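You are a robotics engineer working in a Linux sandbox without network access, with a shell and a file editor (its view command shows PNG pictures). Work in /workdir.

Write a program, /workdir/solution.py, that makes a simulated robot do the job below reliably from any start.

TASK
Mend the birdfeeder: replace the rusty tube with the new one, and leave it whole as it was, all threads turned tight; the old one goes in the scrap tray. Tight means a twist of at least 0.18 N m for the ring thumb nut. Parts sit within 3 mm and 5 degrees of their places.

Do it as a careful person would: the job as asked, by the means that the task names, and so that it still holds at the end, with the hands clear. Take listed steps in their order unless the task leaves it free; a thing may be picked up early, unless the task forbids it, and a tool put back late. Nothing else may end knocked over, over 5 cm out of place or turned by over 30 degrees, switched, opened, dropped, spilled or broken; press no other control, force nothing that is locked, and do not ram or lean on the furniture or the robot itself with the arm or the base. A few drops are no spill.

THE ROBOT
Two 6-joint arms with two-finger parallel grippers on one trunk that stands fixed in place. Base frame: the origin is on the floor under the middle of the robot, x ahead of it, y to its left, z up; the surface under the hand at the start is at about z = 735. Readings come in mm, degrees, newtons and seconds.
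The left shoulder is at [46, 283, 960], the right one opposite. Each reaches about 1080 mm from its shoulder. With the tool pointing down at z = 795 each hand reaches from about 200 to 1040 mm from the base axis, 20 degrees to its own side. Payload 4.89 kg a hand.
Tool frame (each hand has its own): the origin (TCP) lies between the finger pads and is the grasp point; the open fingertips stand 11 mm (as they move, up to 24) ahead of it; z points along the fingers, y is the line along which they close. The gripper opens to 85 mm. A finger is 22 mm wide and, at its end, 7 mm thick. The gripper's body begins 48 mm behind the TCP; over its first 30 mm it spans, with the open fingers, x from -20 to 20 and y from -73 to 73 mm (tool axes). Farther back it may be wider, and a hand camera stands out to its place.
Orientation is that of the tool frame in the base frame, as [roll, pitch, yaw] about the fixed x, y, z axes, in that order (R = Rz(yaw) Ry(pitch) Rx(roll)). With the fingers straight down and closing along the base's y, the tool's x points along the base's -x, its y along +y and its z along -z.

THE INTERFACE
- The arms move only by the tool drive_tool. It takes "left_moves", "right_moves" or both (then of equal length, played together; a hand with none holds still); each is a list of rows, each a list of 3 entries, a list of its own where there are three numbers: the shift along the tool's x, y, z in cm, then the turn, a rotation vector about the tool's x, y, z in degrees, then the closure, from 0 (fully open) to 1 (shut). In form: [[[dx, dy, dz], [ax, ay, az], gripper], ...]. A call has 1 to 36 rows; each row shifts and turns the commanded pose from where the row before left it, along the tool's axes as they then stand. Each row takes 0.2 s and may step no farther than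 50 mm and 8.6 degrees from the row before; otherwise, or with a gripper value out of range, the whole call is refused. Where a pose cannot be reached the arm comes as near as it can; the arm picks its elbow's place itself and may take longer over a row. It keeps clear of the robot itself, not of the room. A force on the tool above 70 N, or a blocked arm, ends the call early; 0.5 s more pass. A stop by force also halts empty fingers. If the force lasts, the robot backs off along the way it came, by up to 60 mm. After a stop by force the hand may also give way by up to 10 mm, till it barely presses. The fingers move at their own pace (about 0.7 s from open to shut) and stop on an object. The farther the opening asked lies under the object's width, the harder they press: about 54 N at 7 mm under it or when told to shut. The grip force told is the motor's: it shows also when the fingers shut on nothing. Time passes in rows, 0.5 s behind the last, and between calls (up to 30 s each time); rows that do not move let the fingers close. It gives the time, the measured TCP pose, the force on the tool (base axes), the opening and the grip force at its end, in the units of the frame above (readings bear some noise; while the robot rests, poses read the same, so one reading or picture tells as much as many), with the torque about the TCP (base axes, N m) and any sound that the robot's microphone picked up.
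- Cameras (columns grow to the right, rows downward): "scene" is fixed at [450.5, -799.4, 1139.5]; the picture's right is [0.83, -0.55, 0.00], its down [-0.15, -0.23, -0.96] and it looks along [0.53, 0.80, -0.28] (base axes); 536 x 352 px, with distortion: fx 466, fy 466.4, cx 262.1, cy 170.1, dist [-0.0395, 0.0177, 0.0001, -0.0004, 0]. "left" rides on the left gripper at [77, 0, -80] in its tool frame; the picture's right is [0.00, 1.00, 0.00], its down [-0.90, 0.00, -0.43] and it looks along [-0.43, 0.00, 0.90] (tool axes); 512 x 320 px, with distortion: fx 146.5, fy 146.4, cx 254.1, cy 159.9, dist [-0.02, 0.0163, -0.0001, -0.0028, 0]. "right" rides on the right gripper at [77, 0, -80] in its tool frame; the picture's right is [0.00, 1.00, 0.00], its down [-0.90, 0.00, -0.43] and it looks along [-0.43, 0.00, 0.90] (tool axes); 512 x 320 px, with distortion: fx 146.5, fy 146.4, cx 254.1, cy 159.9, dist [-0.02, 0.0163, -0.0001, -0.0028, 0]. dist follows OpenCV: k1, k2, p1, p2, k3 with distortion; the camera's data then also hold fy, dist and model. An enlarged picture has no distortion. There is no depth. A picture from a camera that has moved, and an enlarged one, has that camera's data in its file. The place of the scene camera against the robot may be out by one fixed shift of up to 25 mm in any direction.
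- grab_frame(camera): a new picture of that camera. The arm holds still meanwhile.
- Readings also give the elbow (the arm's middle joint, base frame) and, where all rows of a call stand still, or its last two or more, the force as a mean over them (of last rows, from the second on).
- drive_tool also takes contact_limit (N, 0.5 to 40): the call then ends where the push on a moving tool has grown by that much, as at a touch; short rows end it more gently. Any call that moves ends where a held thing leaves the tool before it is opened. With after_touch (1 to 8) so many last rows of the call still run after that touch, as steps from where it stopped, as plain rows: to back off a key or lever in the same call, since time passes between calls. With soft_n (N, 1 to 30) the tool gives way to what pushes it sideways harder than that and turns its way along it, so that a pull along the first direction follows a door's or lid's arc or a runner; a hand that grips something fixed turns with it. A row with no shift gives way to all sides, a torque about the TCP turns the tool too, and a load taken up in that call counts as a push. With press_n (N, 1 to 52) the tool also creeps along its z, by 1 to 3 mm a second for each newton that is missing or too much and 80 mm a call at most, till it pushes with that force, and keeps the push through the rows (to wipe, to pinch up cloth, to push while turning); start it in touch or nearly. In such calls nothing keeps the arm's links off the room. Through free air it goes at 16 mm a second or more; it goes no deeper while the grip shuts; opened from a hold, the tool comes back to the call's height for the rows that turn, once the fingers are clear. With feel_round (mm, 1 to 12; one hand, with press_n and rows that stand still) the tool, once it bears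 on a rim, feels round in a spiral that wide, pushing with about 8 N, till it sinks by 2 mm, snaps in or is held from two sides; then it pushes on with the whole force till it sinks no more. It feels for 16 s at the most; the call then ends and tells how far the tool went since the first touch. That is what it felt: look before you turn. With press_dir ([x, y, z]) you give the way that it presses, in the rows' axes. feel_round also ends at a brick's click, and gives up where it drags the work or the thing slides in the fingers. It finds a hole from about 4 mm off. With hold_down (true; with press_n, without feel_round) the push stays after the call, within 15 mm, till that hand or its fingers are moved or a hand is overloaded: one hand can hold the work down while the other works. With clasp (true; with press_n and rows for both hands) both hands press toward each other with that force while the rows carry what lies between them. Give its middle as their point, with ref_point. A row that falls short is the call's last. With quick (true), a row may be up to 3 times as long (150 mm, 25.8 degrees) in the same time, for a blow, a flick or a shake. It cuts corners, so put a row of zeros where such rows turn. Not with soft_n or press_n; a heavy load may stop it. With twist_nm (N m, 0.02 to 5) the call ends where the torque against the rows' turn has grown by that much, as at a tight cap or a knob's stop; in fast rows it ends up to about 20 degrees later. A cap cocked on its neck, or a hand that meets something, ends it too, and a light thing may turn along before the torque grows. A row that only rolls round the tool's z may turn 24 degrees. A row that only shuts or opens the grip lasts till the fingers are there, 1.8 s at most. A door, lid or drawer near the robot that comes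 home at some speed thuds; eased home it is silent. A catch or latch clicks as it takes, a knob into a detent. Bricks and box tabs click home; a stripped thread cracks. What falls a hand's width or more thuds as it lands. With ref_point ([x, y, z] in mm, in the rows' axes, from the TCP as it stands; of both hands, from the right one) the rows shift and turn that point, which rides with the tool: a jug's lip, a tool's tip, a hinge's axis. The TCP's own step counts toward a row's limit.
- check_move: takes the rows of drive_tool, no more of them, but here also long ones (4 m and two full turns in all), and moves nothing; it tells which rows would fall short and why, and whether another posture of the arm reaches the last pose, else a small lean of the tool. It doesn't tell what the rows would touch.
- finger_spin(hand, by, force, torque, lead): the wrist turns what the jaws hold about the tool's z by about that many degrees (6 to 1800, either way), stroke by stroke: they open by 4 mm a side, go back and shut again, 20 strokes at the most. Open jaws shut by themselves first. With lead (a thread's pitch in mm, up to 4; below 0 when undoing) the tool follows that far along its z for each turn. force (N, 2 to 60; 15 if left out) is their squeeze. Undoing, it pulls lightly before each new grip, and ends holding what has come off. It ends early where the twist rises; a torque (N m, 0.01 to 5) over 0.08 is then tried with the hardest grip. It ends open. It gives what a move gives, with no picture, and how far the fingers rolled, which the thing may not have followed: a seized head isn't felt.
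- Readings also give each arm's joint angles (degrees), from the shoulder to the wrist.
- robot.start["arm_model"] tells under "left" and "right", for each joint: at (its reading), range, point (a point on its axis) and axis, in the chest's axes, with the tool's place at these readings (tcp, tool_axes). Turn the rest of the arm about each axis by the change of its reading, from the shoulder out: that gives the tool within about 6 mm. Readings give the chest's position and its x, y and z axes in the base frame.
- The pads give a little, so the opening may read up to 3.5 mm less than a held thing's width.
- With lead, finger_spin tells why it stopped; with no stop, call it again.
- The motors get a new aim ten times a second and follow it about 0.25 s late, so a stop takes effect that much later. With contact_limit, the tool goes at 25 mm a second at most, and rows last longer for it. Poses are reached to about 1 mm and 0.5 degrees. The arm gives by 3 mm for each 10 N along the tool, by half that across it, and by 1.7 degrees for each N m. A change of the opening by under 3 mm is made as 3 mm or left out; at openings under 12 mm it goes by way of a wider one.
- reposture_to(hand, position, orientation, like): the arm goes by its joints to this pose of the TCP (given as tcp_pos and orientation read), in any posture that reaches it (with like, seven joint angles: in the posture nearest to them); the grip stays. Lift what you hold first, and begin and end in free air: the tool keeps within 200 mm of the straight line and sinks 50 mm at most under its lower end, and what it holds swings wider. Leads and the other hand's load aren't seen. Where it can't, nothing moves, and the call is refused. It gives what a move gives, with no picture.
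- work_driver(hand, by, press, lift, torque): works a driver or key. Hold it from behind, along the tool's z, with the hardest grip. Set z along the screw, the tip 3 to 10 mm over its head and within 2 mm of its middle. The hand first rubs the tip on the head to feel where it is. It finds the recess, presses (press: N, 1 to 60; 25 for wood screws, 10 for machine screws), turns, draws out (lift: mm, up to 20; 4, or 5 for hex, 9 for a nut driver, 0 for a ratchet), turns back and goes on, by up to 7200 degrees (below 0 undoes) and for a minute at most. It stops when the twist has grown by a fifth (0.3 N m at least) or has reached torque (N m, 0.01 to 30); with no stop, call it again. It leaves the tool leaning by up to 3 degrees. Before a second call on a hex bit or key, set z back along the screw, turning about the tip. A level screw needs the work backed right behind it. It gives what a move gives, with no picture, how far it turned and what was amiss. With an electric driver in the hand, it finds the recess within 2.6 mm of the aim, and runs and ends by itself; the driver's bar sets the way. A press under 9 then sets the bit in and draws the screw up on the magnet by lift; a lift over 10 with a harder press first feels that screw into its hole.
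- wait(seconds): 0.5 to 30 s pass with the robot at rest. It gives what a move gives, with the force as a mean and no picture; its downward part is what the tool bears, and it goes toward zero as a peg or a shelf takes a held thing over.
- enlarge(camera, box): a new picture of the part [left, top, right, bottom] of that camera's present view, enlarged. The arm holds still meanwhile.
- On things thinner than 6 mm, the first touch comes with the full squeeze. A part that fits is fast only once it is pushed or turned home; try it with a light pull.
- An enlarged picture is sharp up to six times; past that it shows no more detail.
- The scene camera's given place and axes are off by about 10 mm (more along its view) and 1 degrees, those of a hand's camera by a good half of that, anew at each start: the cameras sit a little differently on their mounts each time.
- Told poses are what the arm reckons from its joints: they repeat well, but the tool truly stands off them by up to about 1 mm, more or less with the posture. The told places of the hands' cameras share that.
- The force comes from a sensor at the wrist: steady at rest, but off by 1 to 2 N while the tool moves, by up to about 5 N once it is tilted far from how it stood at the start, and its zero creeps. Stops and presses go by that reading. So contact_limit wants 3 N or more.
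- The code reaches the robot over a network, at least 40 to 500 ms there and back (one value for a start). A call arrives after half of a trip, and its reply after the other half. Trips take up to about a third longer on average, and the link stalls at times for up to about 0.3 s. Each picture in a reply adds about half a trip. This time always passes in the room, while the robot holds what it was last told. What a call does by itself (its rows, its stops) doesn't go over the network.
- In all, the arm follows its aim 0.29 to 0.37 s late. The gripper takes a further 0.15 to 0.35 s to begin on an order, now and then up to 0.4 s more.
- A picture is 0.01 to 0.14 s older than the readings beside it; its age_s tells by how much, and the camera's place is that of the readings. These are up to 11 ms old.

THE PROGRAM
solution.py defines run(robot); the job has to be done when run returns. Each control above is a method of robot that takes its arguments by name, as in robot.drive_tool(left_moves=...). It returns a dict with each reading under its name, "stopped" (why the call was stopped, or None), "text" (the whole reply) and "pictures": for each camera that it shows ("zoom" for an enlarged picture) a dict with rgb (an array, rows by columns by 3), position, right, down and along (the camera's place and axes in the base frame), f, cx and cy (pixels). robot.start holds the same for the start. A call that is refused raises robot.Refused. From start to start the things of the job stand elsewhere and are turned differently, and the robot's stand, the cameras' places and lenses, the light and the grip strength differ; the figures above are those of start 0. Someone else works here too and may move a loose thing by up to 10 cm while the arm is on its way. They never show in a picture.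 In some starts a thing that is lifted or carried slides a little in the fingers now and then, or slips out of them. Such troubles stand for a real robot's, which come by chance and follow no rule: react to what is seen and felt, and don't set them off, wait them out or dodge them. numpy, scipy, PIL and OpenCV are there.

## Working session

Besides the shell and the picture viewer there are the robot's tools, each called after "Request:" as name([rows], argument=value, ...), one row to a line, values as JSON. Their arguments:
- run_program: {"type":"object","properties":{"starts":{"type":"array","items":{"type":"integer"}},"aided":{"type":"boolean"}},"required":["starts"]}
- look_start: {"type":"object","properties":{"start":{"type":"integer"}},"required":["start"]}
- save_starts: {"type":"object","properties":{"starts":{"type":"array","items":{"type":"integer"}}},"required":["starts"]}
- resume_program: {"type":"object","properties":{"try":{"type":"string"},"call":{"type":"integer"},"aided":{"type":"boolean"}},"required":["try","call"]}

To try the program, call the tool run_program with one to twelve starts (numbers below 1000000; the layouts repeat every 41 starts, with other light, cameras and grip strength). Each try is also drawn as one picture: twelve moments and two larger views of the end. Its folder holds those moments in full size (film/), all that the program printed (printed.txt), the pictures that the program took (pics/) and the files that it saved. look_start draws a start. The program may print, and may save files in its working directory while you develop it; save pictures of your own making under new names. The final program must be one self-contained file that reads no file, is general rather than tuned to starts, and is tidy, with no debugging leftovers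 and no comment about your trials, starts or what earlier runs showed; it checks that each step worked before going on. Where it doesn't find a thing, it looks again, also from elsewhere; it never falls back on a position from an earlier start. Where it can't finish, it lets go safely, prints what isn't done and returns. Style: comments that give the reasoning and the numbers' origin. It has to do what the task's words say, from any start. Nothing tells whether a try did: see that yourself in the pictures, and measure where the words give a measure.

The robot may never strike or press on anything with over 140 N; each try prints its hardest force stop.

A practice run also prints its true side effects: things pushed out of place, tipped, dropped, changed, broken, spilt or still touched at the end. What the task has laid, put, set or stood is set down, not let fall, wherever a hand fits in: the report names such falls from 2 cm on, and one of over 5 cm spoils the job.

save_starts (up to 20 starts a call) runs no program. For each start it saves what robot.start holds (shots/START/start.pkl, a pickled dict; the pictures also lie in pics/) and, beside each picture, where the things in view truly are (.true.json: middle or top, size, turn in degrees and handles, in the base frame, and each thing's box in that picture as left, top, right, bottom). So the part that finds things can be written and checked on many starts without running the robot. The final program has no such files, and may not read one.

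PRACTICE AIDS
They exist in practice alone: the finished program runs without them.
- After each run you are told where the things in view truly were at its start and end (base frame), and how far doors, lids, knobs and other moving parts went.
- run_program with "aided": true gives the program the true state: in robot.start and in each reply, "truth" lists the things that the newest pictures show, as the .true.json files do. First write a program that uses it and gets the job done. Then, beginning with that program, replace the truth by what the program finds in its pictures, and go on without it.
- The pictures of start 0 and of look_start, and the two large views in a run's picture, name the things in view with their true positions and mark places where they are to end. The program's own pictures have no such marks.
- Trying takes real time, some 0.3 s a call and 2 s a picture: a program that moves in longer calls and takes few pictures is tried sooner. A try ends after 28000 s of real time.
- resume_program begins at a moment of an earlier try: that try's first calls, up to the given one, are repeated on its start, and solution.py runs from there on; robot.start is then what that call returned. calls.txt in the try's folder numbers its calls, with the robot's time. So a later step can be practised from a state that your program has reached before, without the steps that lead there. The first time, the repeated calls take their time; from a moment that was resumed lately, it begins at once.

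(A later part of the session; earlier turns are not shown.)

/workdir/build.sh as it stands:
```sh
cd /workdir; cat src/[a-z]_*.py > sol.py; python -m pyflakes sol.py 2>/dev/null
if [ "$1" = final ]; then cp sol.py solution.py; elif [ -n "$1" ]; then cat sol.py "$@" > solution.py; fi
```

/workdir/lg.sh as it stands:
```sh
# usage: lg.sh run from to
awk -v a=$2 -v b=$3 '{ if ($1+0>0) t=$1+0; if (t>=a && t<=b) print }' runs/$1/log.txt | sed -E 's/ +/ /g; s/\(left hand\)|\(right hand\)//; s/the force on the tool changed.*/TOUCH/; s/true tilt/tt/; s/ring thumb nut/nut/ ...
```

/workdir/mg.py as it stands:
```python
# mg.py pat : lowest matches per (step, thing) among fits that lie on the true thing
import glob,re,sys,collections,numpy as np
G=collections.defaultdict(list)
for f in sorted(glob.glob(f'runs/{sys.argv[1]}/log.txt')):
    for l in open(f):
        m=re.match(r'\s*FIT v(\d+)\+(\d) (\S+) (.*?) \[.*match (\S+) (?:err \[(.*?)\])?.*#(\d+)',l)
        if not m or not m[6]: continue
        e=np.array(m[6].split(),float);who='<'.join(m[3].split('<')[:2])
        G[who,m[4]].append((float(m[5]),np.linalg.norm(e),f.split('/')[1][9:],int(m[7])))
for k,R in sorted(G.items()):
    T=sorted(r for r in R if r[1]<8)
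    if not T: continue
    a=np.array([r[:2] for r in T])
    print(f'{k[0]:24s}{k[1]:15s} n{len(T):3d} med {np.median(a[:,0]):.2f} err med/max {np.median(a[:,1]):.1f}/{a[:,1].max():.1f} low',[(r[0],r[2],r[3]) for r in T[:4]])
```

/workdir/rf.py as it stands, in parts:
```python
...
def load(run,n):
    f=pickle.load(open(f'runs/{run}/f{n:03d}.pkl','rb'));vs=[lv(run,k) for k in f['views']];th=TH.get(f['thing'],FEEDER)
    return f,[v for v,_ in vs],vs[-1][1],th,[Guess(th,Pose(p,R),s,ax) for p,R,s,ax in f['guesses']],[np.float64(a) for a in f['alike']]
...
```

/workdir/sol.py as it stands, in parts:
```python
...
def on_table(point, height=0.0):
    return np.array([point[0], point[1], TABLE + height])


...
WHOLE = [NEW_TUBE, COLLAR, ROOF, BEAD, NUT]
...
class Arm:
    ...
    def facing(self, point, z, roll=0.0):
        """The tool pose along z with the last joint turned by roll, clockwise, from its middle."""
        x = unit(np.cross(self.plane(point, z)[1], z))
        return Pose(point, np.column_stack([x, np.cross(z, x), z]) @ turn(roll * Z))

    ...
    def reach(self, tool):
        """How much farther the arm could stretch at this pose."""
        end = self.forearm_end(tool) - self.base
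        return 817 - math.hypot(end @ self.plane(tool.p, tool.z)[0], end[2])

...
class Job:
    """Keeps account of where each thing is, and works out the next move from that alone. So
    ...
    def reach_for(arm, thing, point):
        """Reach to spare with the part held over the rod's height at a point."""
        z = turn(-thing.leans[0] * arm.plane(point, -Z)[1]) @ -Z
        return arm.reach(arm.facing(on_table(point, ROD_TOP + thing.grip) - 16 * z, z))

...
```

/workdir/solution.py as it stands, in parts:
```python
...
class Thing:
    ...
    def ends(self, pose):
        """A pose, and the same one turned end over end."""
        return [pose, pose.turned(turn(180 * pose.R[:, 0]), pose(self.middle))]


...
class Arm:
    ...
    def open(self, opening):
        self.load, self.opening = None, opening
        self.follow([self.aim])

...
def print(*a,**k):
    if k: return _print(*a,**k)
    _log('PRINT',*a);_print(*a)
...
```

```bash
cd /workdir && python mg.py '043_*' | cut -c1-170; grep -l "heard" runs/043_*/log.txt; grep -h -o "heard.*" runs/043_*/log.txt runs/031_*/log.txt | sort | uniq -c | head
```

```text
check_seat<put_on       brass collar    n 12 med 0.80 err med/max 1.1/3.5 low [(0.73, '3005', 69), (0.75, '3010', 70), (0.76, '3008', 70), (0.76, '3003', 76)]
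check_seat<put_on       new tube        n 12 med 1.13 err med/max 0.8/2.6 low [(1.11, '3001', 64), (1.12, '3010', 62), (1.12, '3011', 72), (1.12, '3005', 61)]
check_seat<put_on       ring thumb nut  n 12 med 0.96 err med/max 0.7/1.7 low [(0.92, '3012', 119), (0.93, '3003', 118), (0.95, '3010', 112), (0.95, '3007', 109)]
check_seat<put_on       roof            n 12 med 0.86 err med/max 1.1/1.8 low [(0.73, '3011', 95), (0.81, '3008', 78), (0.83, '3009', 84), (0.85, '3001', 93)]
check_seat<put_on       spacer bead     n 12 med 1.00 err med/max 1.0/1.6 low [(1.0, '3010', 86), (1.0, '3006', 101), (1.0, '3008', 86), (1.0, '3005', 85)]
examine<find            new tube        n 13 med 0.76 err med/max 0.6/1.6 low [(0.57, '3001', 4), (0.6, '3004', 14), (0.66, '3009', 6), (0.72, '3003', 11)]
examine<find            ring thumb nut  n  1 med 0.86 err med/max 2.0/2.0 low [(0.86, '3002', 119)]
examine<find            roof            n  1 med 0.96 err med/max 1.0/1.0 low [(0.96, '3011', 87)]
examine<find            rusty tube      n  1 med 0.64 err med/max 1.4/1.4 low [(0.64, '3002', 65)]
examine<find            spacer bead     n  1 med 0.99 err med/max 1.8/1.8 low [(0.99, '3002', 47)]
fit_fallen<examine      brass collar    n 10 med 0.76 err med/max 1.8/2.0 low [(0.5, '3001', 70), (0.52, '3001', 76), (0.55, '3001', 72), (0.55, '3001', 77)]
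fit_fallen<examine      new tube        n 15 med 0.64 err med/max 1.2/5.0 low [(0.49, '3004', 15), (0.51, '3009', 8), (0.51, '3009', 11), (0.63, '3001', 5)]
fit_fallen<examine      ring thumb nut  n 10 med 0.62 err med/max 4.7/7.9 low [(0.38, '3002', 40), (0.38, '3002', 38), (0.39, '3002', 42), (0.39, '3002', 44)]
fit_fallen<examine      roof            n  5 med 0.96 err med/max 1.9/1.9 low [(0.96, '3006', 79), (0.96, '3006', 84), (0.96, '3006', 75), (0.97, '3006', 77)]
fit_fallen<examine      rusty tube      n  5 med 0.72 err med/max 2.3/2.4 low [(0.72, '3002', 70), (0.72, '3002', 69), (0.72, '3002', 68), (0.73, '3002', 67)]
regrip<screw_on         ring thumb nut  n 85 med 0.92 err med/max 0.8/1.9 low [(0.77, '3005', 97), (0.78, '3007', 103), (0.78, '3007', 91), (0.8, '3007', 93)]
regrip<tighten          ring thumb nut  n 24 med 0.95 err med/max 0.7/1.6 low [(0.82, '3001', 131), (0.83, '3004', 120), (0.86, '3007', 105), (0.87, '3005', 107)]
regrip<unscrew          ring thumb nut  n 86 med 0.96 err med/max 0.9/2.3 low [(0.78, '3007', 24), (0.79, '3007', 14), (0.79, '3003', 29), (0.81, '3003', 19)]
see<confirm             ring thumb nut  n  2 med 0.85 err med/max 1.3/1.3 low [(0.85, '3001', 79), (0.85, '3006', 85)]
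see<confirm             rusty tube      n 12 med 0.83 err med/max 1.9/2.8 low [(0.71, '3010', 113), (0.77, '3012', 120), (0.78, '3007', 110), (0.79, '3004', 125)]
see<moved               brass collar    n 37 med 0.97 err med/max 0.9/1.8 low [(0.84, '3011', 73), (0.84, '3003', 69), (0.86, '3006', 63), (0.87, '3012', 70)]
see<moved               new tube        n 39 med 1.00 err med/max 1.0/2.2 low [(0.8, '3004', 64), (0.83, '3005', 53), (0.85, '3010', 54), (0.85, '3001', 54)]
see<moved               ring thumb nut  n 79 med 0.97 err med/max 0.6/1.7 low [(0.89, '3001', 108), (0.9, '3011', 15), (0.9, '3008', 9), (0.9, '3003', 13)]
see<moved               roof            n 44 med 1.00 err med/max 0.7/1.5 low [(0.9, '3006', 88), (0.92, '3006', 87), (1.0, '3010', 72), (1.0, '3010', 73)]
see<moved               spacer bead     n 36 med 1.00 err med/max 0.6/1.3 low [(1.0, '3008', 80), (1.0, '3008', 81), (1.0, '3010', 81), (1.0, '3006', 94)]
see<scrap               scrap tray      n 12 med 0.91 err med/max 0.9/1.7 low [(0.8, '3004', 60), (0.84, '3003', 54), (0.87, '3011', 54), (0.89, '3005', 47)]
see<set_down            brass collar    n 12 med 0.96 err med/max 0.9/1.5 low [(0.87, '3010', 45), (0.9, '3002', 62), (0.94, '3011', 51), (0.94, '3005', 44)]
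see<set_down            ring thumb nut  n 13 med 1.00 err med/max 0.5/2.4 low [(0.96, '3003', 36), (0.98, '3001', 32), (0.98, '3001', 107), (0.99, '3010', 30)]
see<set_down            roof            n 12 med 1.00 err med/max 0.7/1.3 low [(0.99, '3007', 37), (1.0, '3010', 40), (1.0, '3012', 47), (1.0, '3001', 42)]
see<set_down            rusty tube      n 12 med 0.88 err med/max 1.0/2.3 low [(0.8, '3006', 51), (0.83, '3012', 58), (0.83, '3011', 57), (0.87, '3004', 63)]
see<set_down            spacer bead     n 12 med 1.00 err med/max 0.7/1.5 low [(1.0, '3008', 35), (1.0, '3010', 35), (1.0, '3006', 35), (1.0, '3003', 41)]
see_dish<centre         dish            n 73 med 0.79 err med/max 0.7/1.8 low [(0.49, '3001', 89), (0.53, '3011', 91), (0.53, '3003', 80), (0.53, '3004', 86)]
see_dish<check_seat     dish            n 60 med 0.69 err med/max 0.7/1.7 low [(0.6, '3003', 117), (0.62, '3001', 92), (0.62, '3008', 77), (0.63, '3006', 92)]
see_dish<moved          dish            n136 med 0.67 err med/max 0.6/1.9 low [(0.61, '3001', 38), (0.61, '3001', 34), (0.61, '3001', 33), (0.61, '3003', 38)]
see_dish<regrip         dish            n195 med 0.65 err med/max 0.5/1.8 low [(0.52, '3003', 113), (0.53, '3003', 115), (0.59, '3002', 140), (0.59, '3002', 142)]
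see_load<centre         brass collar    n 26 med 0.96 err med/max 0.8/1.3 low [(0.87, '3003', 74), (0.87, '3003', 73), (0.89, '3005', 67), (0.89, '3005', 66)]
see_load<centre         new tube        n 48 med 1.01 err med/max 1.1/1.9 low [(0.81, '3007', 54), (0.83, '3007', 53), (0.86, '3002', 81), (0.88, '3002', 82)]
see_load<centre         ring thumb nut  n 24 med 0.98 err med/max 1.5/7.5 low [(0.9, '3010', 92), (0.94, '3005', 90), (0.95, '3010', 91), (0.95, '3006', 107)]
see_load<centre         roof            n 24 med 0.81 err med/max 0.8/1.5 low [(0.69, '3008', 75), (0.71, '3008', 76), (0.76, '3001', 90), (0.78, '3009', 81)]
see_load<centre         spacer bead     n 24 med 1.00 err med/max 1.0/1.6 low [(0.97, '3004', 96), (0.97, '3004', 95), (0.97, '3011', 100), (0.97, '3011', 101)]
see_load<set_down       brass collar    n 24 med 0.98 err med/max 1.0/1.6 low [(0.8, '3004', 56), (0.83, '3004', 55), (0.95, '3003', 49), (0.95, '3003', 50)]
see_load<set_down       ring thumb nut  n 26 med 1.00 err med/max 1.9/6.5 low [(0.93, '3003', 35), (0.95, '3003', 34), (0.98, '3010', 28), (0.98, '3006', 28)]
see_load<set_down       roof            n 24 med 1.00 err med/max 0.8/1.6 low [(1.0, '3011', 44), (1.0, '3005', 38), (1.0, '3012', 46), (1.0, '3008', 38)]
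see_load<set_down       rusty tube      n 24 med 0.98 err med/max 1.0/2.2 low [(0.95, '3004', 62), (0.95, '3011', 56), (0.96, '3004', 61), (0.97, '3010', 50)]
see_load<set_down       spacer bead     n 24 med 1.00 err med/max 0.8/1.6 low [(0.96, '3005', 32), (0.98, '3005', 33), (0.98, '3009', 37), (0.98, '3010', 33)]
survey<prepare          feeder          n 23 med 0.76 err med/max 5.0/8.0 low [(0.35, '3006', 5), (0.37, '3004', 6), (0.48, '3010', 4), (0.48, '3008', 5)]
survey<prepare          scrap tray      n 18 med 0.83 err med/max 4.2/7.5 low [(0.32, '3010', 5), (0.49, '3002', 4), (0.52, '3007', 3), (0.52, '3006', 6)]
runs/043_start3001/log.txt
runs/043_start3002/log.txt
runs/043_start3006/log.txt
runs/043_start3011/log.txt
      5 heard: thud
```

```bash
cd /workdir && sh build.sh final && cp solution.py final_v3.py && echo "long lines: $(awk 'length>100' solution.py | wc -l)" && python - <<'E'
import ast,re
s=open('solution.py').read();t=ast.parse(s);print(len(s.splitlines()),'lines')
# unused names
defs=[n.name for n in ast.walk(t) if isinstance(n,(ast.FunctionDef,ast.ClassDef))]+[x.id for n in t.body if isinstance(n,ast.Assign) for tg in n.targets for x in ast.walk(tg) if isinstance(x,ast.Name)]+[a.asname or a.name for n in t.body if isinstance(n,(ast.Import,ast.ImportFrom)) for a in n.names]
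print('used once only:',[d for d in set(defs) if len(re.findall(r'\b'+d+r'\b',s))<2])
E
grep -nEi "pickle|truth|\bDEV\b|_log\b|trial|start [0-9]|earlier run|TODO" solution.py; grep -n "print(" solution.py
```

```text
long lines: 0
1745 lines
used once only: ['run', '__matmul__', '__post_init__']
1008:                    print(f"Leaving out one look: {setback}.")
1671:                print(f"Trying again: {setback}.")
1737:        print("Done: the feeder is whole with its new tube, and the rusty one is in the tray.")
1739:        print(f"Stopped: {trouble}. Not done: {', '.join(job.undone())}.")
1745:        print(f"The hands could not be cleared: {trouble}.")
```

Request:
run_program(starts=[5000,5103,5206,5309,5412,5515,5618,5721,5824,5927,6030,6133])

```text
start 5000: the program ran to its end; ended at 766 s after 408 calls; force stops 0; side effects: none; picture: runs/044_start5000/film.png
truly, at the start (base frame, mm): new tube middle [593.0, 315.0, 771.0], turned -65.0 degrees; feeder roof middle [700.0, 100.0, 844.0], turned -90.0 degrees; spacer bead middle [700.0, 100.0, 866.0], turned -90.0 degrees; ring thumb nut middle [700.0, 100.0, 893.0], turned -90.0 degrees; rusty tube middle [700.0, 100.0, 782.0], turned -90.0 degrees; scrap top [725.0, -190.0, 739.0], turned -90.0 degrees; birdfeeder dish middle [700.0, 100.0, 809.0], turned -90.0 degrees; scrap tray middle [725.0, -190.0, 752.0], turned -90.0 degrees; leaflet middle [952.0, 432.0, 868.0], turned -94.0 degrees
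truly, at the end (base frame, mm): new tube middle [700.0, 99.0, 782.0], turned -84.0 degrees; feeder roof middle [699.0, 99.0, 844.0], turned -96.0 degrees; spacer bead middle [700.0, 100.0, 866.0], turned -95.0 degrees; ring thumb nut middle [700.0, 100.0, 893.0], turned -129.0 degrees; rusty tube middle [724.0, -190.0, 775.0], turned -110.0 degrees; scrap top [725.0, -190.0, 739.0], turned -90.0 degrees
Done: the feeder is whole with its new tube, and the rusty one is in the tray.

start 5103: the program ran to its end; ended at 924 s after 474 calls; force stops 0; side effects: none; picture: runs/044_start5103/film.png
truly, at the start (base frame, mm): new tube middle [691.0, 310.0, 771.0], turned 20.0 degrees; feeder roof middle [700.0, 100.0, 844.0], turned -90.0 degrees; spacer bead middle [700.0, 100.0, 866.0], turned -90.0 degrees; ring thumb nut middle [700.0, 100.0, 893.0], turned -90.0 degrees; rusty tube middle [700.0, 100.0, 782.0], turned -90.0 degrees; scrap top [725.0, -190.0, 739.0], turned -90.0 degrees; scrap tray middle [725.0, -190.0, 752.0], turned -90.0 degrees
truly, at the end (base frame, mm): new tube middle [700.0, 97.0, 782.0], turned -7.0 degrees; feeder roof middle [701.0, 97.0, 844.0], turned -92.0 degrees; spacer bead middle [701.0, 98.0, 866.0], turned -93.0 degrees; ring thumb nut middle [700.0, 97.0, 893.0], turned 99.0 degrees; rusty tube middle [724.0, -190.0, 775.0], turned -110.0 degrees; scrap top [725.0, -190.0, 739.0], turned -90.0 degrees
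Trying again: the ring thumb nut slipped from the fingers.
Trying again: the brass collar is not where it was.
Trying again: the brass collar slipped from the fingers.
Done: the feeder is whole with its new tube, and the rusty one is in the tray.

start 5206: the program ran to its end; ended at 695 s after 448 calls; force stops 0; side effects: none; picture: runs/044_start5206/film.png
truly, at the start (base frame, mm): new tube middle [900.0, 285.0, 771.0], turned -84.0 degrees; feeder roof middle [850.0, 100.0, 844.0], turned -90.0 degrees; spacer bead middle [850.0, 100.0, 866.0], turned -90.0 degrees; ring thumb nut middle [850.0, 100.0, 893.0], turned -90.0 degrees; rusty tube middle [850.0, 100.0, 782.0], turned -90.0 degrees; scrap top [875.0, -190.0, 739.0], turned -90.0 degrees
truly, at the end (base frame, mm): new tube middle [849.0, 100.0, 782.0], turned -94.0 degrees; feeder roof middle [850.0, 99.0, 844.0], turned -102.0 degrees; spacer bead middle [850.0, 99.0, 866.0], turned -92.0 degrees; ring thumb nut middle [850.0, 100.0, 893.0], turned 62.0 degrees; rusty tube middle [874.0, -190.0, 775.0], turned -111.0 degrees; scrap top [875.0, -190.0, 739.0], turned -90.0 degrees
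Trying again: the roof slipped from the fingers.
Trying again: the ring thumb nut slipped from the fingers.
Done: the feeder is whole with its new tube, and the rusty one is in the tray.

start 5309: the program ran to its end; ended at 643 s after 396 calls; force stops 0; side effects: none; picture: runs/044_start5309/film.png
truly, at the start (base frame, mm): new tube middle [699.0, 300.0, 771.0], turned -7.0 degrees; feeder roof middle [700.0, 0.0, 844.0], turned -90.0 degrees; spacer bead middle [700.0, 0.0, 866.0], turned -90.0 degrees; ring thumb nut middle [700.0, 0.0, 893.0], turned -90.0 degrees; rusty tube middle [700.0, 0.0, 782.0], turned -90.0 degrees; scrap top [725.0, -290.0, 739.0], turned -90.0 degrees; scrap tray middle [725.0, -290.0, 752.0], turned -90.0 degrees
truly, at the end (base frame, mm): new tube middle [700.0, 0.0, 782.0], turned -28.0 degrees; feeder roof middle [699.0, 0.0, 844.0], turned -101.0 degrees; spacer bead middle [700.0, 0.0, 866.0], turned -79.0 degrees; ring thumb nut middle [700.0, 0.0, 893.0], turned -130.0 degrees; rusty tube middle [725.0, -289.0, 775.0], turned -100.0 degrees; scrap top [725.0, -290.0, 739.0], turned -90.0 degrees
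Done: the feeder is whole with its new tube, and the rusty one is in the tray.

start 5412: the program ran to its end; ended at 788 s after 521 calls; force stops 0; side effects: none; picture: runs/044_start5412/film.png
truly, at the start (base frame, mm): new tube middle [919.0, 167.0, 771.0], turned -68.0 degrees; feeder roof middle [850.0, 0.0, 844.0], turned -90.0 degrees; spacer bead middle [850.0, 0.0, 866.0], turned -90.0 degrees; ring thumb nut middle [850.0, 0.0, 893.0], turned -90.0 degrees; rusty tube middle [850.0, 0.0, 782.0], turned -90.0 degrees; scrap top [875.0, -290.0, 739.0], turned -90.0 degrees
truly, at the end (base frame, mm): new tube middle [850.0, 0.0, 782.0], turned -80.0 degrees; feeder roof middle [849.0, -1.0, 844.0], turned 178.0 degrees; spacer bead middle [849.0, 0.0, 866.0], turned -102.0 degrees; ring thumb nut middle [850.0, 0.0, 893.0], turned 150.0 degrees; rusty tube middle [874.0, -290.0, 775.0], turned -110.0 degrees; scrap top [875.0, -290.0, 739.0], turned -90.0 degrees
Done: the feeder is whole with its new tube, and the rusty one is in the tray.

start 5515: the program ran to its end; ended at 630 s after 399 calls; force stops 0; side effects: none; picture: runs/044_start5515/film.png
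truly, at the start (base frame, mm): new tube middle [858.0, 180.0, 771.0], turned 7.0 degrees; feeder roof middle [750.0, 0.0, 844.0], turned -90.0 degrees; spacer bead middle [750.0, 0.0, 866.0], turned -90.0 degrees; ring thumb nut middle [750.0, 0.0, 893.0], turned -90.0 degrees; rusty tube middle [750.0, 0.0, 782.0], turned -90.0 degrees; scrap top [775.0, -290.0, 739.0], turned -90.0 degrees
truly, at the end (base frame, mm): new tube middle [750.0, 0.0, 782.0], turned -3.0 degrees; feeder roof middle [751.0, 0.0, 844.0], turned -101.0 degrees; spacer bead middle [750.0, 0.0, 866.0], turned -102.0 degrees; ring thumb nut middle [750.0, 0.0, 893.0], turned -130.0 degrees; rusty tube middle [775.0, -291.0, 775.0], turned -110.0 degrees; scrap top [775.0, -290.0, 739.0], turned -90.0 degrees
Done: the feeder is whole with its new tube, and the rusty one is in the tray.

start 5618: the program ran to its end; ended at 651 s after 392 calls; force stops 0; side effects: none; picture: runs/044_start5618/film.png
truly, at the start (base frame, mm): new tube middle [822.0, 311.0, 771.0], turned 136.0 degrees; feeder roof middle [850.0, 100.0, 844.0], turned -90.0 degrees; spacer bead middle [850.0, 100.0, 866.0], turned -90.0 degrees; ring thumb nut middle [850.0, 100.0, 893.0], turned -90.0 degrees; rusty tube middle [850.0, 100.0, 782.0], turned -90.0 degrees; scrap top [875.0, -190.0, 739.0], turned -90.0 degrees
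truly, at the end (base frame, mm): new tube middle [849.0, 100.0, 782.0], turned 130.0 degrees; feeder roof middle [850.0, 100.0, 844.0], turned -91.0 degrees; spacer bead middle [850.0, 100.0, 866.0], turned -91.0 degrees; ring thumb nut middle [850.0, 100.0, 893.0], turned -120.0 degrees; rusty tube middle [874.0, -190.0, 775.0], turned -112.0 degrees; scrap top [875.0, -190.0, 739.0], turned -90.0 degrees
Done: the feeder is whole with its new tube, and the rusty one is in the tray.

start 5721: the program ran to its end; ended at 663 s after 390 calls; force stops 0; side effects: none; picture: runs/044_start5721/film.png
truly, at the start (base frame, mm): new tube middle [891.0, 341.0, 771.0], turned 67.0 degrees; feeder roof middle [850.0, 150.0, 844.0], turned -90.0 degrees; spacer bead middle [850.0, 150.0, 866.0], turned -90.0 degrees; ring thumb nut middle [850.0, 150.0, 893.0], turned -90.0 degrees; rusty tube middle [850.0, 150.0, 782.0], turned -90.0 degrees; scrap top [875.0, -140.0, 739.0], turned -90.0 degrees; scrap tray middle [875.0, -140.0, 752.0], turned -90.0 degrees
truly, at the end (base frame, mm): new tube middle [850.0, 150.0, 782.0], turned 54.0 degrees; feeder roof middle [850.0, 150.0, 844.0], turned -101.0 degrees; spacer bead middle [850.0, 150.0, 866.0], turned -79.0 degrees; ring thumb nut middle [850.0, 150.0, 893.0], turned -118.0 degrees; rusty tube middle [874.0, -140.0, 775.0], turned -100.0 degrees; scrap top [875.0, -140.0, 739.0], turned -90.0 degrees
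Done: the feeder is whole with its new tube, and the rusty one is in the tray.

start 5824: the program ran to its end; ended at 699 s after 425 calls; force stops 0; side effects: none; picture: runs/044_start5824/film.png
truly, at the start (base frame, mm): new tube middle [860.0, 270.0, 771.0], turned -18.0 degrees; feeder roof middle [850.0, 100.0, 844.0], turned -90.0 degrees; spacer bead middle [850.0, 100.0, 866.0], turned -90.0 degrees; ring thumb nut middle [850.0, 100.0, 893.0], turned -90.0 degrees; rusty tube middle [850.0, 100.0, 782.0], turned -90.0 degrees; scrap top [875.0, -190.0, 739.0], turned -90.0 degrees; scrap tray middle [875.0, -190.0, 752.0], turned -90.0 degrees
truly, at the end (base frame, mm): new tube middle [849.0, 100.0, 782.0], turned -28.0 degrees; feeder roof middle [850.0, 99.0, 844.0], turned -91.0 degrees; spacer bead middle [849.0, 100.0, 866.0], turned -92.0 degrees; ring thumb nut middle [850.0, 100.0, 893.0], turned -116.0 degrees; rusty tube middle [874.0, -190.0, 775.0], turned -111.0 degrees; scrap top [875.0, -190.0, 739.0], turned -90.0 degrees
Trying again: the rusty tube slipped from the fingers.
Done: the feeder is whole with its new tube, and the rusty one is in the tray.

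start 5927: the program ran to its end; ended at 722 s after 454 calls; force stops 0; side effects: none; picture: runs/044_start5927/film.png
truly, at the start (base frame, mm): new tube middle [787.0, 279.0, 771.0], turned -106.0 degrees; feeder roof middle [800.0, 150.0, 844.0], turned -90.0 degrees; spacer bead middle [800.0, 150.0, 866.0], turned -90.0 degrees; ring thumb nut middle [800.0, 150.0, 893.0], turned -90.0 degrees; rusty tube middle [800.0, 150.0, 782.0], turned -90.0 degrees; scrap top [825.0, -140.0, 739.0], turned -90.0 degrees
truly, at the end (base frame, mm): new tube middle [800.0, 149.0, 782.0], turned -111.0 degrees; feeder roof middle [800.0, 149.0, 844.0], turned -90.0 degrees; spacer bead middle [799.0, 150.0, 866.0], turned -164.0 degrees; ring thumb nut middle [800.0, 150.0, 893.0], turned -119.0 degrees; rusty tube middle [824.0, -139.0, 775.0], turned -100.0 degrees; scrap top [825.0, -140.0, 739.0], turned -90.0 degrees
Trying again: the new tube slipped from the fingers.
Trying again: the spacer bead slipped from the fingers.
Done: the feeder is whole with its new tube, and the rusty one is in the tray.

start 6030: the program ran to its end; ended at 633 s after 391 calls; force stops 0; side effects: none; picture: runs/044_start6030/film.png
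truly, at the start (base frame, mm): new tube middle [818.0, 399.0, 771.0], turned -45.0 degrees; feeder roof middle [750.0, 100.0, 844.0], turned -90.0 degrees; spacer bead middle [750.0, 100.0, 866.0], turned -90.0 degrees; ring thumb nut middle [750.0, 100.0, 893.0], turned -90.0 degrees; rusty tube middle [750.0, 100.0, 782.0], turned -90.0 degrees; scrap top [775.0, -190.0, 739.0], turned -90.0 degrees; birdfeeder dish middle [750.0, 100.0, 809.0], turned -90.0 degrees
truly, at the end (base frame, mm): new tube middle [750.0, 100.0, 782.0], turned -64.0 degrees; feeder roof middle [750.0, 100.0, 844.0], turned -90.0 degrees; spacer bead middle [750.0, 99.0, 866.0], turned -91.0 degrees; ring thumb nut middle [750.0, 100.0, 893.0], turned -120.0 degrees; rusty tube middle [775.0, -190.0, 775.0], turned -110.0 degrees; scrap top [775.0, -190.0, 739.0], turned -90.0 degrees
Done: the feeder is whole with its new tube, and the rusty one is in the tray.

start 6133: the program ran to its end; ended at 591 s after 410 calls; force stops 0; side effects: none; picture: runs/044_start6133/film.png
truly, at the start (base frame, mm): new tube middle [737.0, 194.0, 771.0], turned 156.0 degrees; brass collar middle [750.0, 50.0, 820.0], turned -90.0 degrees; feeder roof middle [750.0, 50.0, 844.0], turned -90.0 degrees; spacer bead middle [750.0, 50.0, 866.0], turned -90.0 degrees; ring thumb nut middle [750.0, 50.0, 893.0], turned -90.0 degrees; rusty tube middle [750.0, 50.0, 782.0], turned -90.0 degrees; scrap top [775.0, -240.0, 739.0], turned -90.0 degrees
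truly, at the end (base frame, mm): new tube middle [750.0, 49.0, 782.0], turned 155.0 degrees; brass collar middle [749.0, 49.0, 820.0], turned -90.0 degrees; feeder roof middle [750.0, 50.0, 844.0], turned -91.0 degrees; spacer bead middle [750.0, 50.0, 866.0], turned -93.0 degrees; ring thumb nut middle [750.0, 50.0, 893.0], turned -130.0 degrees; rusty tube middle [774.0, -240.0, 775.0], turned -111.0 degrees; scrap top [775.0, -240.0, 739.0], turned -90.0 degrees
Trying again: the spacer bead is not where it was.
Done: the feeder is whole with its new tube, and the rusty one is in the tray.
```

```bash
cd /workdir && cmp solution.py final_v3.py && echo "solution.py is the tested file" && awk '{d=$2-p;p=$2; if ($4=="enlarge") printf "E "; else printf "%s:%.1f ", $1,d} END{print ""}' runs/044_start5412/calls.txt | fold -w 220; mkdir -p v && python - <<'E'
import cv2,glob,numpy as np
ims=[]
for f in sorted(glob.glob('runs/044_*/film.png')):
    im=cv2.imread(f)[600:1000,15:625]
    im=cv2.resize(im,None,fx=.72,fy=.72,interpolation=cv2.INTER_AREA)
    cv2.putText(im,f.split('/')[1][9:],(5,20),0,.7,(0,255,255),2);ims.append(im)
cv2.imwrite('v/ends.png',np.vstack([np.hstack(ims[i:i+3]) for i in range(0,12,3)]))
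E
```

```text
solution.py is the tested file
1:1.9 E 3:2.0 E 5:1.8 E 7:2.4 E 9:3.1 10:3.0 E 12:2.6 E 14:2.8 E 16:3.8 17:3.1 E 19:3.5 E 21:2.9 E 23:8.1 24:2.1 E 26:2.8 E 28:3.5 E 30:3.7 31:3.2 E 33:3.4 E 35:2.8 E 37:8.0 38:2.2 E 40:2.8 E 42:3.4 E 44:3.7 45:3.4 E 47:
3.0 E 49:3.1 E 51:3.0 E 53:2.2 E 55:25.6 E E 58:3.5 E E 61:1.1 E E 64:1.1 65:0.9 66:2.0 67:1.7 68:1.6 69:1.5 70:1.6 71:1.6 72:1.5 73:1.1 74:1.7 75:2.4 E 77:1.1 78:1.6 79:1.5 80:1.6 81:1.5 82:1.5 83:1.5 84:2.4 E 86:1.1 87
:1.5 88:1.6 89:1.5 90:1.6 91:1.5 92:1.6 93:2.3 E 95:1.1 96:1.0 97:1.7 98:1.6 99:1.5 100:1.7 101:1.6 102:1.9 103:2.4 E 105:1.1 106:2.0 107:1.5 108:1.6 109:1.7 110:1.4 111:1.4 112:2.3 E 114:1.1 115:0.9 116:1.6 117:1.5 118:
1.8 119:1.5 120:1.4 121:1.5 122:2.4 E 124:1.0 125:1.0 126:0.9 127:1.6 128:1.8 129:1.6 130:1.5 131:1.7 132:1.8 133:2.3 E 135:1.1 136:0.9 137:1.0 138:1.5 139:1.7 140:1.5 141:1.6 142:1.7 143:1.0 144:5.9 145:1.3 E 147:1.5 14
8:5.0 149:1.5 150:1.4 E 152:1.7 153:1.8 E 155:1.1 E 157:1.1 158:1.5 159:1.8 160:1.3 161:2.2 162:1.3 E 164:1.4 165:5.0 166:1.3 167:1.4 E 169:1.8 170:1.7 E 172:1.1 E 174:1.1 175:1.5 176:2.3 177:1.8 178:2.6 179:1.3 E 181:1.
7 182:4.9 183:1.4 184:1.3 E 186:1.7 187:2.0 E 189:1.2 E 191:1.0 192:1.4 193:2.2 194:2.0 195:2.3 196:1.5 E 198:1.4 199:5.0 200:1.4 201:1.3 E 203:1.5 204:4.2 205:3.9 E 207:1.2 E 209:1.0 210:2.6 211:2.4 212:2.8 213:2.6 E 21
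5:1.3 216:1.3 E 218:1.4 219:5.0 220:1.5 221:1.4 E 223:1.4 224:3.4 E 226:1.6 E 228:1.2 229:1.0 230:1.0 231:2.7 E 233:2.7 234:3.0 235:2.0 E E 238:2.1 239:6.0 E E 242:2.0 243:0.9 244:1.0 245:2.9 246:1.6 247:1.3 E E 250:1.7 
251:2.0 E 253:1.7 E 255:1.1 256:1.4 E 258:2.3 259:3.0 260:2.0 E E 263:1.1 264:6.7 265:1.5 266:1.4 E E 269:1.8 270:2.0 E 272:1.7 E 274:1.0 275:1.6 E 277:1.7 278:2.9 279:3.3 E E 282:1.1 283:5.5 284:1.5 285:1.4 E E 288:3.3 
E 290:1.7 E 292:1.0 293:1.0 294:1.6 E 296:2.4 297:2.9 298:1.9 E E 301:1.1 302:1.0 303:4.4 304:1.5 305:1.4 E E 308:4.1 309:3.6 E 311:1.7 E 313:1.1 314:0.9 315:2.0 E 317:1.8 318:3.0 319:1.2 320:1.4 E 322:1.4 323:4.8 324:1.
6 325:1.3 E 327:1.5 328:1.0 E 330:1.7 E 332:1.1 333:1.9 E 335:1.7 336:2.9 337:1.2 338:1.4 E 340:1.3 341:4.8 342:1.6 343:1.4 E 345:1.5 346:1.0 E 348:1.7 E 350:1.0 351:2.0 E 353:1.6 354:3.0 355:1.2 356:1.4 E 358:1.4 359:4.
9 360:1.5 361:1.4 E 363:1.4 364:1.0 E 366:1.6 E 368:1.1 369:1.9 E 371:1.7 372:2.9 373:1.2 374:1.4 E 376:1.3 377:5.0 378:1.5 379:1.4 E 381:1.5 382:0.9 E 384:1.7 E 386:1.0 387:2.0 E 389:1.8 390:3.0 391:1.2 392:1.4 E 394:1.
3 395:4.9 396:1.6 397:1.3 E 399:1.5 400:1.1 E 402:1.7 E 404:1.1 405:1.9 E 407:1.8 408:3.0 409:1.3 410:1.3 E 412:1.4 413:4.8 414:1.4 415:1.4 E 417:1.4 418:1.0 E 420:1.7 E 422:1.0 423:2.0 E 425:1.8 426:3.0 427:1.8 E E 430:
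1.1 431:2.3 432:1.5 433:1.6 434:1.5 435:1.4 436:1.3 437:2.4 E 439:1.0 440:1.8 441:1.5 442:1.7 443:1.6 444:1.6 445:2.4 E 447:1.1 448:1.6 449:1.5 450:1.6 451:1.5 452:1.4 453:2.4 E 455:1.1 456:1.5 457:1.6 458:1.6 459:1.6 46
0:1.3 461:2.4 E 463:1.2 464:0.9 465:1.0 466:1.5 467:1.8 468:1.5 469:1.6 470:1.6 471:2.3 E 473:1.1 474:1.6 475:1.9 476:1.6 477:1.5 478:2.4 479:2.4 E 481:1.1 482:1.8 483:1.6 484:1.6 485:1.5 486:2.0 487:2.4 E 489:1.1 490:1.
6 491:2.9 492:3.0 493:2.9 494:2.4 495:2.4 E 497:1.0 498:1.0 499:1.0 500:1.7 501:1.8 502:1.5 503:1.2 E 505:1.1 506:1.7 507:5.4 508:1.6 509:1.1 E 511:1.1 512:1.7 513:1.7 514:1.5 515:1.4 E E 518:4.1 519:2.8 E 521:2.9 
```

View /workdir/runs/044_start5412/film.png

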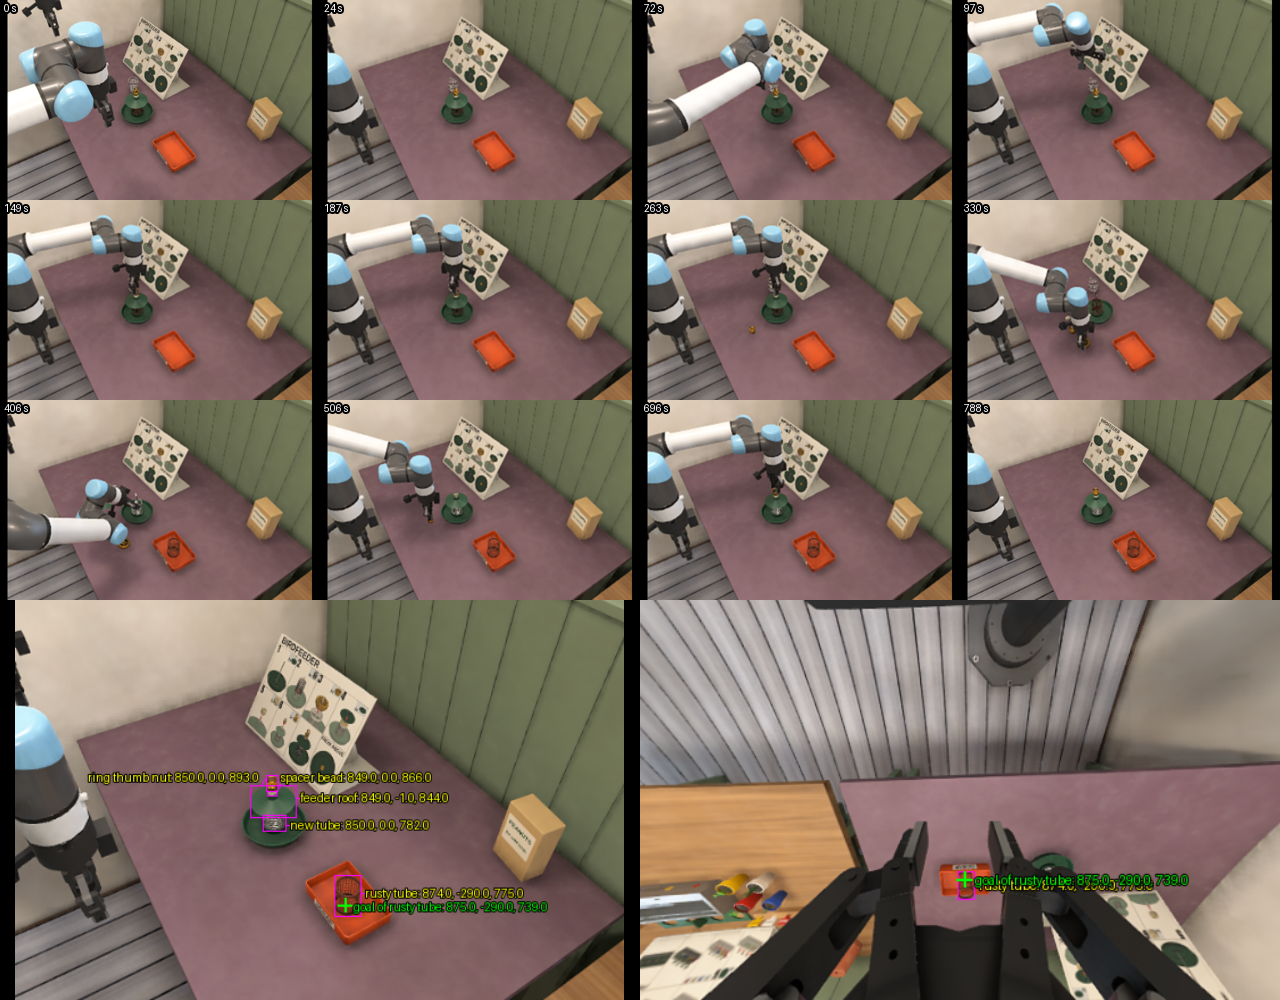

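```bash
cd /workdir && export OMP_NUM_THREADS=1 && cat > rch.py <<'E'
import pickle,glob,types
from sol import *
np.set_printoptions(precision=1,suppress=True,linewidth=170)
st=pickle.load(open(sorted(glob.glob('shots/*/start.pkl'))[0],'rb'))
job=Job(types.SimpleNamespace(start=st))
for F in ((850,0),(850,-50),(850,50),(852,0),(800,0)):
    p=on_table(F)
    print(F,[(th.name[:6],[round(job.reach_for(a,th,p),1) for a in job.arms]) for th in WHOLE])
    a=job.arms[0]
    print('   left, tool down, TCP z:',[(z,round(a.reach(a.facing(np.array([*F,z*1.]),-Z)),1)) for z in (916,924,936.5)])
cs=np.array([pickle.load(open(f,'rb'))['chest position'] for f in glob.glob('shots/*/start.pkl')]);print('chest',cs.min(0),cs.max(0),len(cs))
E
python rch.py; sh lg.sh 043_start3001 560 690 | grep -vE "FIT|twist|regrip" | head -50
```

```text
(850, 0) [('new tu', [148.7, 148.7]), ('brass ', [8.6, 8.6]), ('roof', [5.8, 5.8]), ('spacer', [9.5, 9.5]), ('ring t', [5.3, 5.3])]
   left, tool down, TCP z: [(916, 7.7), (924, 5.7), (936.5, 2.5)]
(850, -50) [('new tu', [124.4, 170.9]), ('brass ', [-15.5, 30.5]), ('roof', [-18.2, 27.7]), ('spacer', [-14.6, 31.5]), ('ring t', [-18.7, 27.2])]
   left, tool down, TCP z: [(916, -16.4), (924, -18.3), (936.5, -21.5)]
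(850, 50) [('new tu', [170.9, 124.4]), ('brass ', [30.5, -15.5]), ('roof', [27.7, -18.2]), ('spacer', [31.5, -14.6]), ('ring t', [27.2, -18.7])]
   left, tool down, TCP z: [(916, 29.6), (924, 27.6), (936.5, 24.2)]
(852, 0) [('new tu', [147.0, 147.0]), ('brass ', [6.8, 6.8]), ('roof', [4.1, 4.1]), ('spacer', [7.8, 7.8]), ('ring t', [3.6, 3.6])]
   left, tool down, TCP z: [(916, 6.0), (924, 4.0), (936.5, 0.7)]
(800, 0) [('new tu', [192.1, 192.1]), ('brass ', [51.5, 51.5]), ('roof', [48.7, 48.7]), ('spacer', [52.5, 52.5]), ('ring t', [48.1, 48.1])]
   left, tool down, TCP z: [(916, 50.6), (924, 48.5), (936.5, 45.1)]
chest [ -0.3  -0.2 959.8] [  0.4   0.2 960.3] 160
 563.3 l probe<lower<put_on n20 [849.9 -0.1 884.7] [179.9 -0.1 164.8] F [-0.6 -0.1 1.4] Mz 0.01 w 22.0 55.9 j 4.2 row 19 : TOUCH
 565.0 l open<release<seat n1 [849.9 -0.2 884.6] [179.9 -0.1 164.8] F [-0.5 0.1 0.8] Mz 0.01 w 44.5 0.1 j 4.2 
 566.6 l move<withdraw<put_on n3 [849.6 0.1 930.1] [179.9 -0.1 164.8] F [-0.5 -0.5 -0.3] Mz -0.02 w 44.5 0.1 j 4.2 
 569.4 l travel<take<step n5 [695.1 -41. 915.8] [179.8 0.3 151. ] F [-0.3 0.1 0.6] Mz 0.01 w 40.3 0.0 j -2.8 
 571.4 l move<take<step n4 [694.2 -43. 807. ] [-179.6 0.2 150. ] F [-0.3 -0.1 0.6] Mz 0.02 w 40.3 0.1 j -3.8 
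 572.9 l move<settle<take n1 [694.4 -41.9 807.4] [179.9 0. 149.5] F [-0.8 -0.4 0.7] Mz 0.0 w 40.3 0.2 j -4.2 
 575.0 l probe<take<step n6 [694.5 -41.8 777.8] [179.9 0. 149.5] F [-0.5 -0.5 0.7] Mz 0.0 w 40.3 0.1 j -4.2 
 577.1 l close<take<step n1 [694.5 -41.8 778.1] [179.9 0. 149.5] F [-0.5 -0.4 0.3] Mz 0.0 w 6.1 55.1 j -4.2 
 580.2 l move<rise<take n11 [694.7 -41.9 936.7] [179.9 0. 149.5] F [-0.7 -0.6 -1.1] Mz 0.0 w 6.1 55.1 j -4.2 
 582.0 l travel<set_down<park n3 [694.1 41.8 936. ] [-179.7 0.2 160.2] F [-0.8 -0.3 -0.8] Mz -0.01 w 6.1 55.3 j 0.4 
 583.5 l move<set_down<park n3 [693.8 41.9 858.1] [-179.8 0.2 160.1] F [0. -0.1 -0.8] Mz 0.02 w 6.1 54.8 j 0.4 
 585.2 l move<set_down<park n1 [694.8 41.8 857.5] [-179.8 0.1 160.1] F [-0.1 -0.3 -0.3] Mz 0.01 w 6.1 54.3 j 0.4 
 590.3 l probe<set_down<park n24 [694.3 41.8 778.2] [179.8 0.1 160.1] F [-0.5 0.1 0.9] Mz 0.01 w 6.1 55.0 j 0.6 row 22 : TOUCH
 592.0 l open<release<set_down n1 [694.3 41.8 778.2] [179.8 0.1 160.1] F [-0.5 0. 0.5] Mz 0.01 w 39.9 0.0 j 0.6 
 593.5 l move<withdraw<set_down n3 [694.6 41.7 823.3] [179.8 0.1 160.1] F [-0.6 -0.2 0.3] Mz -0.02 w 39.9 0.1 j 0.6 
 595.5 l move<rise<travel n3 [694.7 41.8 915.8] [179.8 -0.1 160.1] F [-0.5 -0.6 0.6] Mz -0.02 w 39.9 0.0 j 0.5 
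 596.5 l travel<take<step n1 [694.8 41.8 915.5] [179.8 -0.2 159.6] F [-0.8 -0.3 0. ] Mz -0.01 w 39.9 0.1 j 0.0 
 598.7 l move<take<step n4 [693.8 41.8 807.2] [-179.9 0. 161.7] F [-0.3 -0.3 0.5] Mz 0.02 w 39.9 0.1 j 2.1 
 600.1 l move<settle<take n1 [693.8 41.9 807.7] [-179.8 0. 159.2] F [-0.4 0.1 0.4] Mz -0.01 w 39.9 0.1 j -0.5 
 602.2 l probe<take<step n6 [694.1 41.7 778.2] [-179.8 0. 159.3] F [-0.6 0.4 0.3] Mz 0.02 w 39.9 0.0 j -0.4 
 604.5 l close<take<step n1 [694.1 41.6 778.3] [-179.8 0. 158.7] F [-0.5 0. 0.6] Mz 0.02 w 6.1 54.5 j -0.9 
 607.6 l move<rise<take n11 [693.9 41.7 937. ] [-179.8 0. 158.8] F [-0.3 0. -0.9] Mz 0.0 w 6.1 54.7 j -0.9 
 609.5 l travel<put_on<step n5 [849.2 0.3 936.8] [-179.9 0.1 -170. ] F [-1.1 0. -0.1] Mz 0.0 w 6.1 54.5 j 29.4 
 611.5 l move<settle<centre n1 [849.1 0.3 937.3] [-180. 0.1 -170. ] F [-0.6 -0.2 -0.7] Mz 0.0 w 6.1 54.4 j 29.3 
 613.9 l probe<lower<put_on n10 [850.2 0.3 924.3] [-180. 0. -170.] F [0.2 -0.3 -1.6] Mz 0.03 w 6.1 55.0 j 29.3 row 8 : TOUCH
 620.5 l probe<threaded<screw_on n5 [849.7 0. 923.4] [-179.9 0.2 0.8] F [-2.8 1.1 -1.1] Mz 0.04 w 6.1 54.7 j -159.8 row 4 : TOUCH
 622.2 l open<release<seat n1 [850.6 -1.1 923. ] [-179.9 0.2 0.8] F [-0.6 0.2 0.2] Mz 0.02 w 39.9 0.0 j -159.7 
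 636.0 l open<release<seat n1 [850.2 0.2 922.6] [179.7 0. 0.7] F [-0.5 0. 0.2] Mz 0.02 w 39.9 0.0 j -160.0 
 652.6 l open<release<seat n1 [850. 0.3 921.1] [180. -0.2 0.2] F [-0.4 -0.3 0.1] Mz 0.02 w 39.9 0.1 j -160.4 
 666.4 l open<release<seat n1 [850.1 0.3 920.4] [-179.9 0. 0.6] F [-0.6 0. 0. ] Mz 0.02 w 39.9 0.0 j -160.0 
 679.0 l open<release<seat n1 [850.1 0. 919.9] [180. 0. 0.9] F [-0.8 -0.8 0.4] Mz 0.01 w 39.9 0.1 j -159.7 
```

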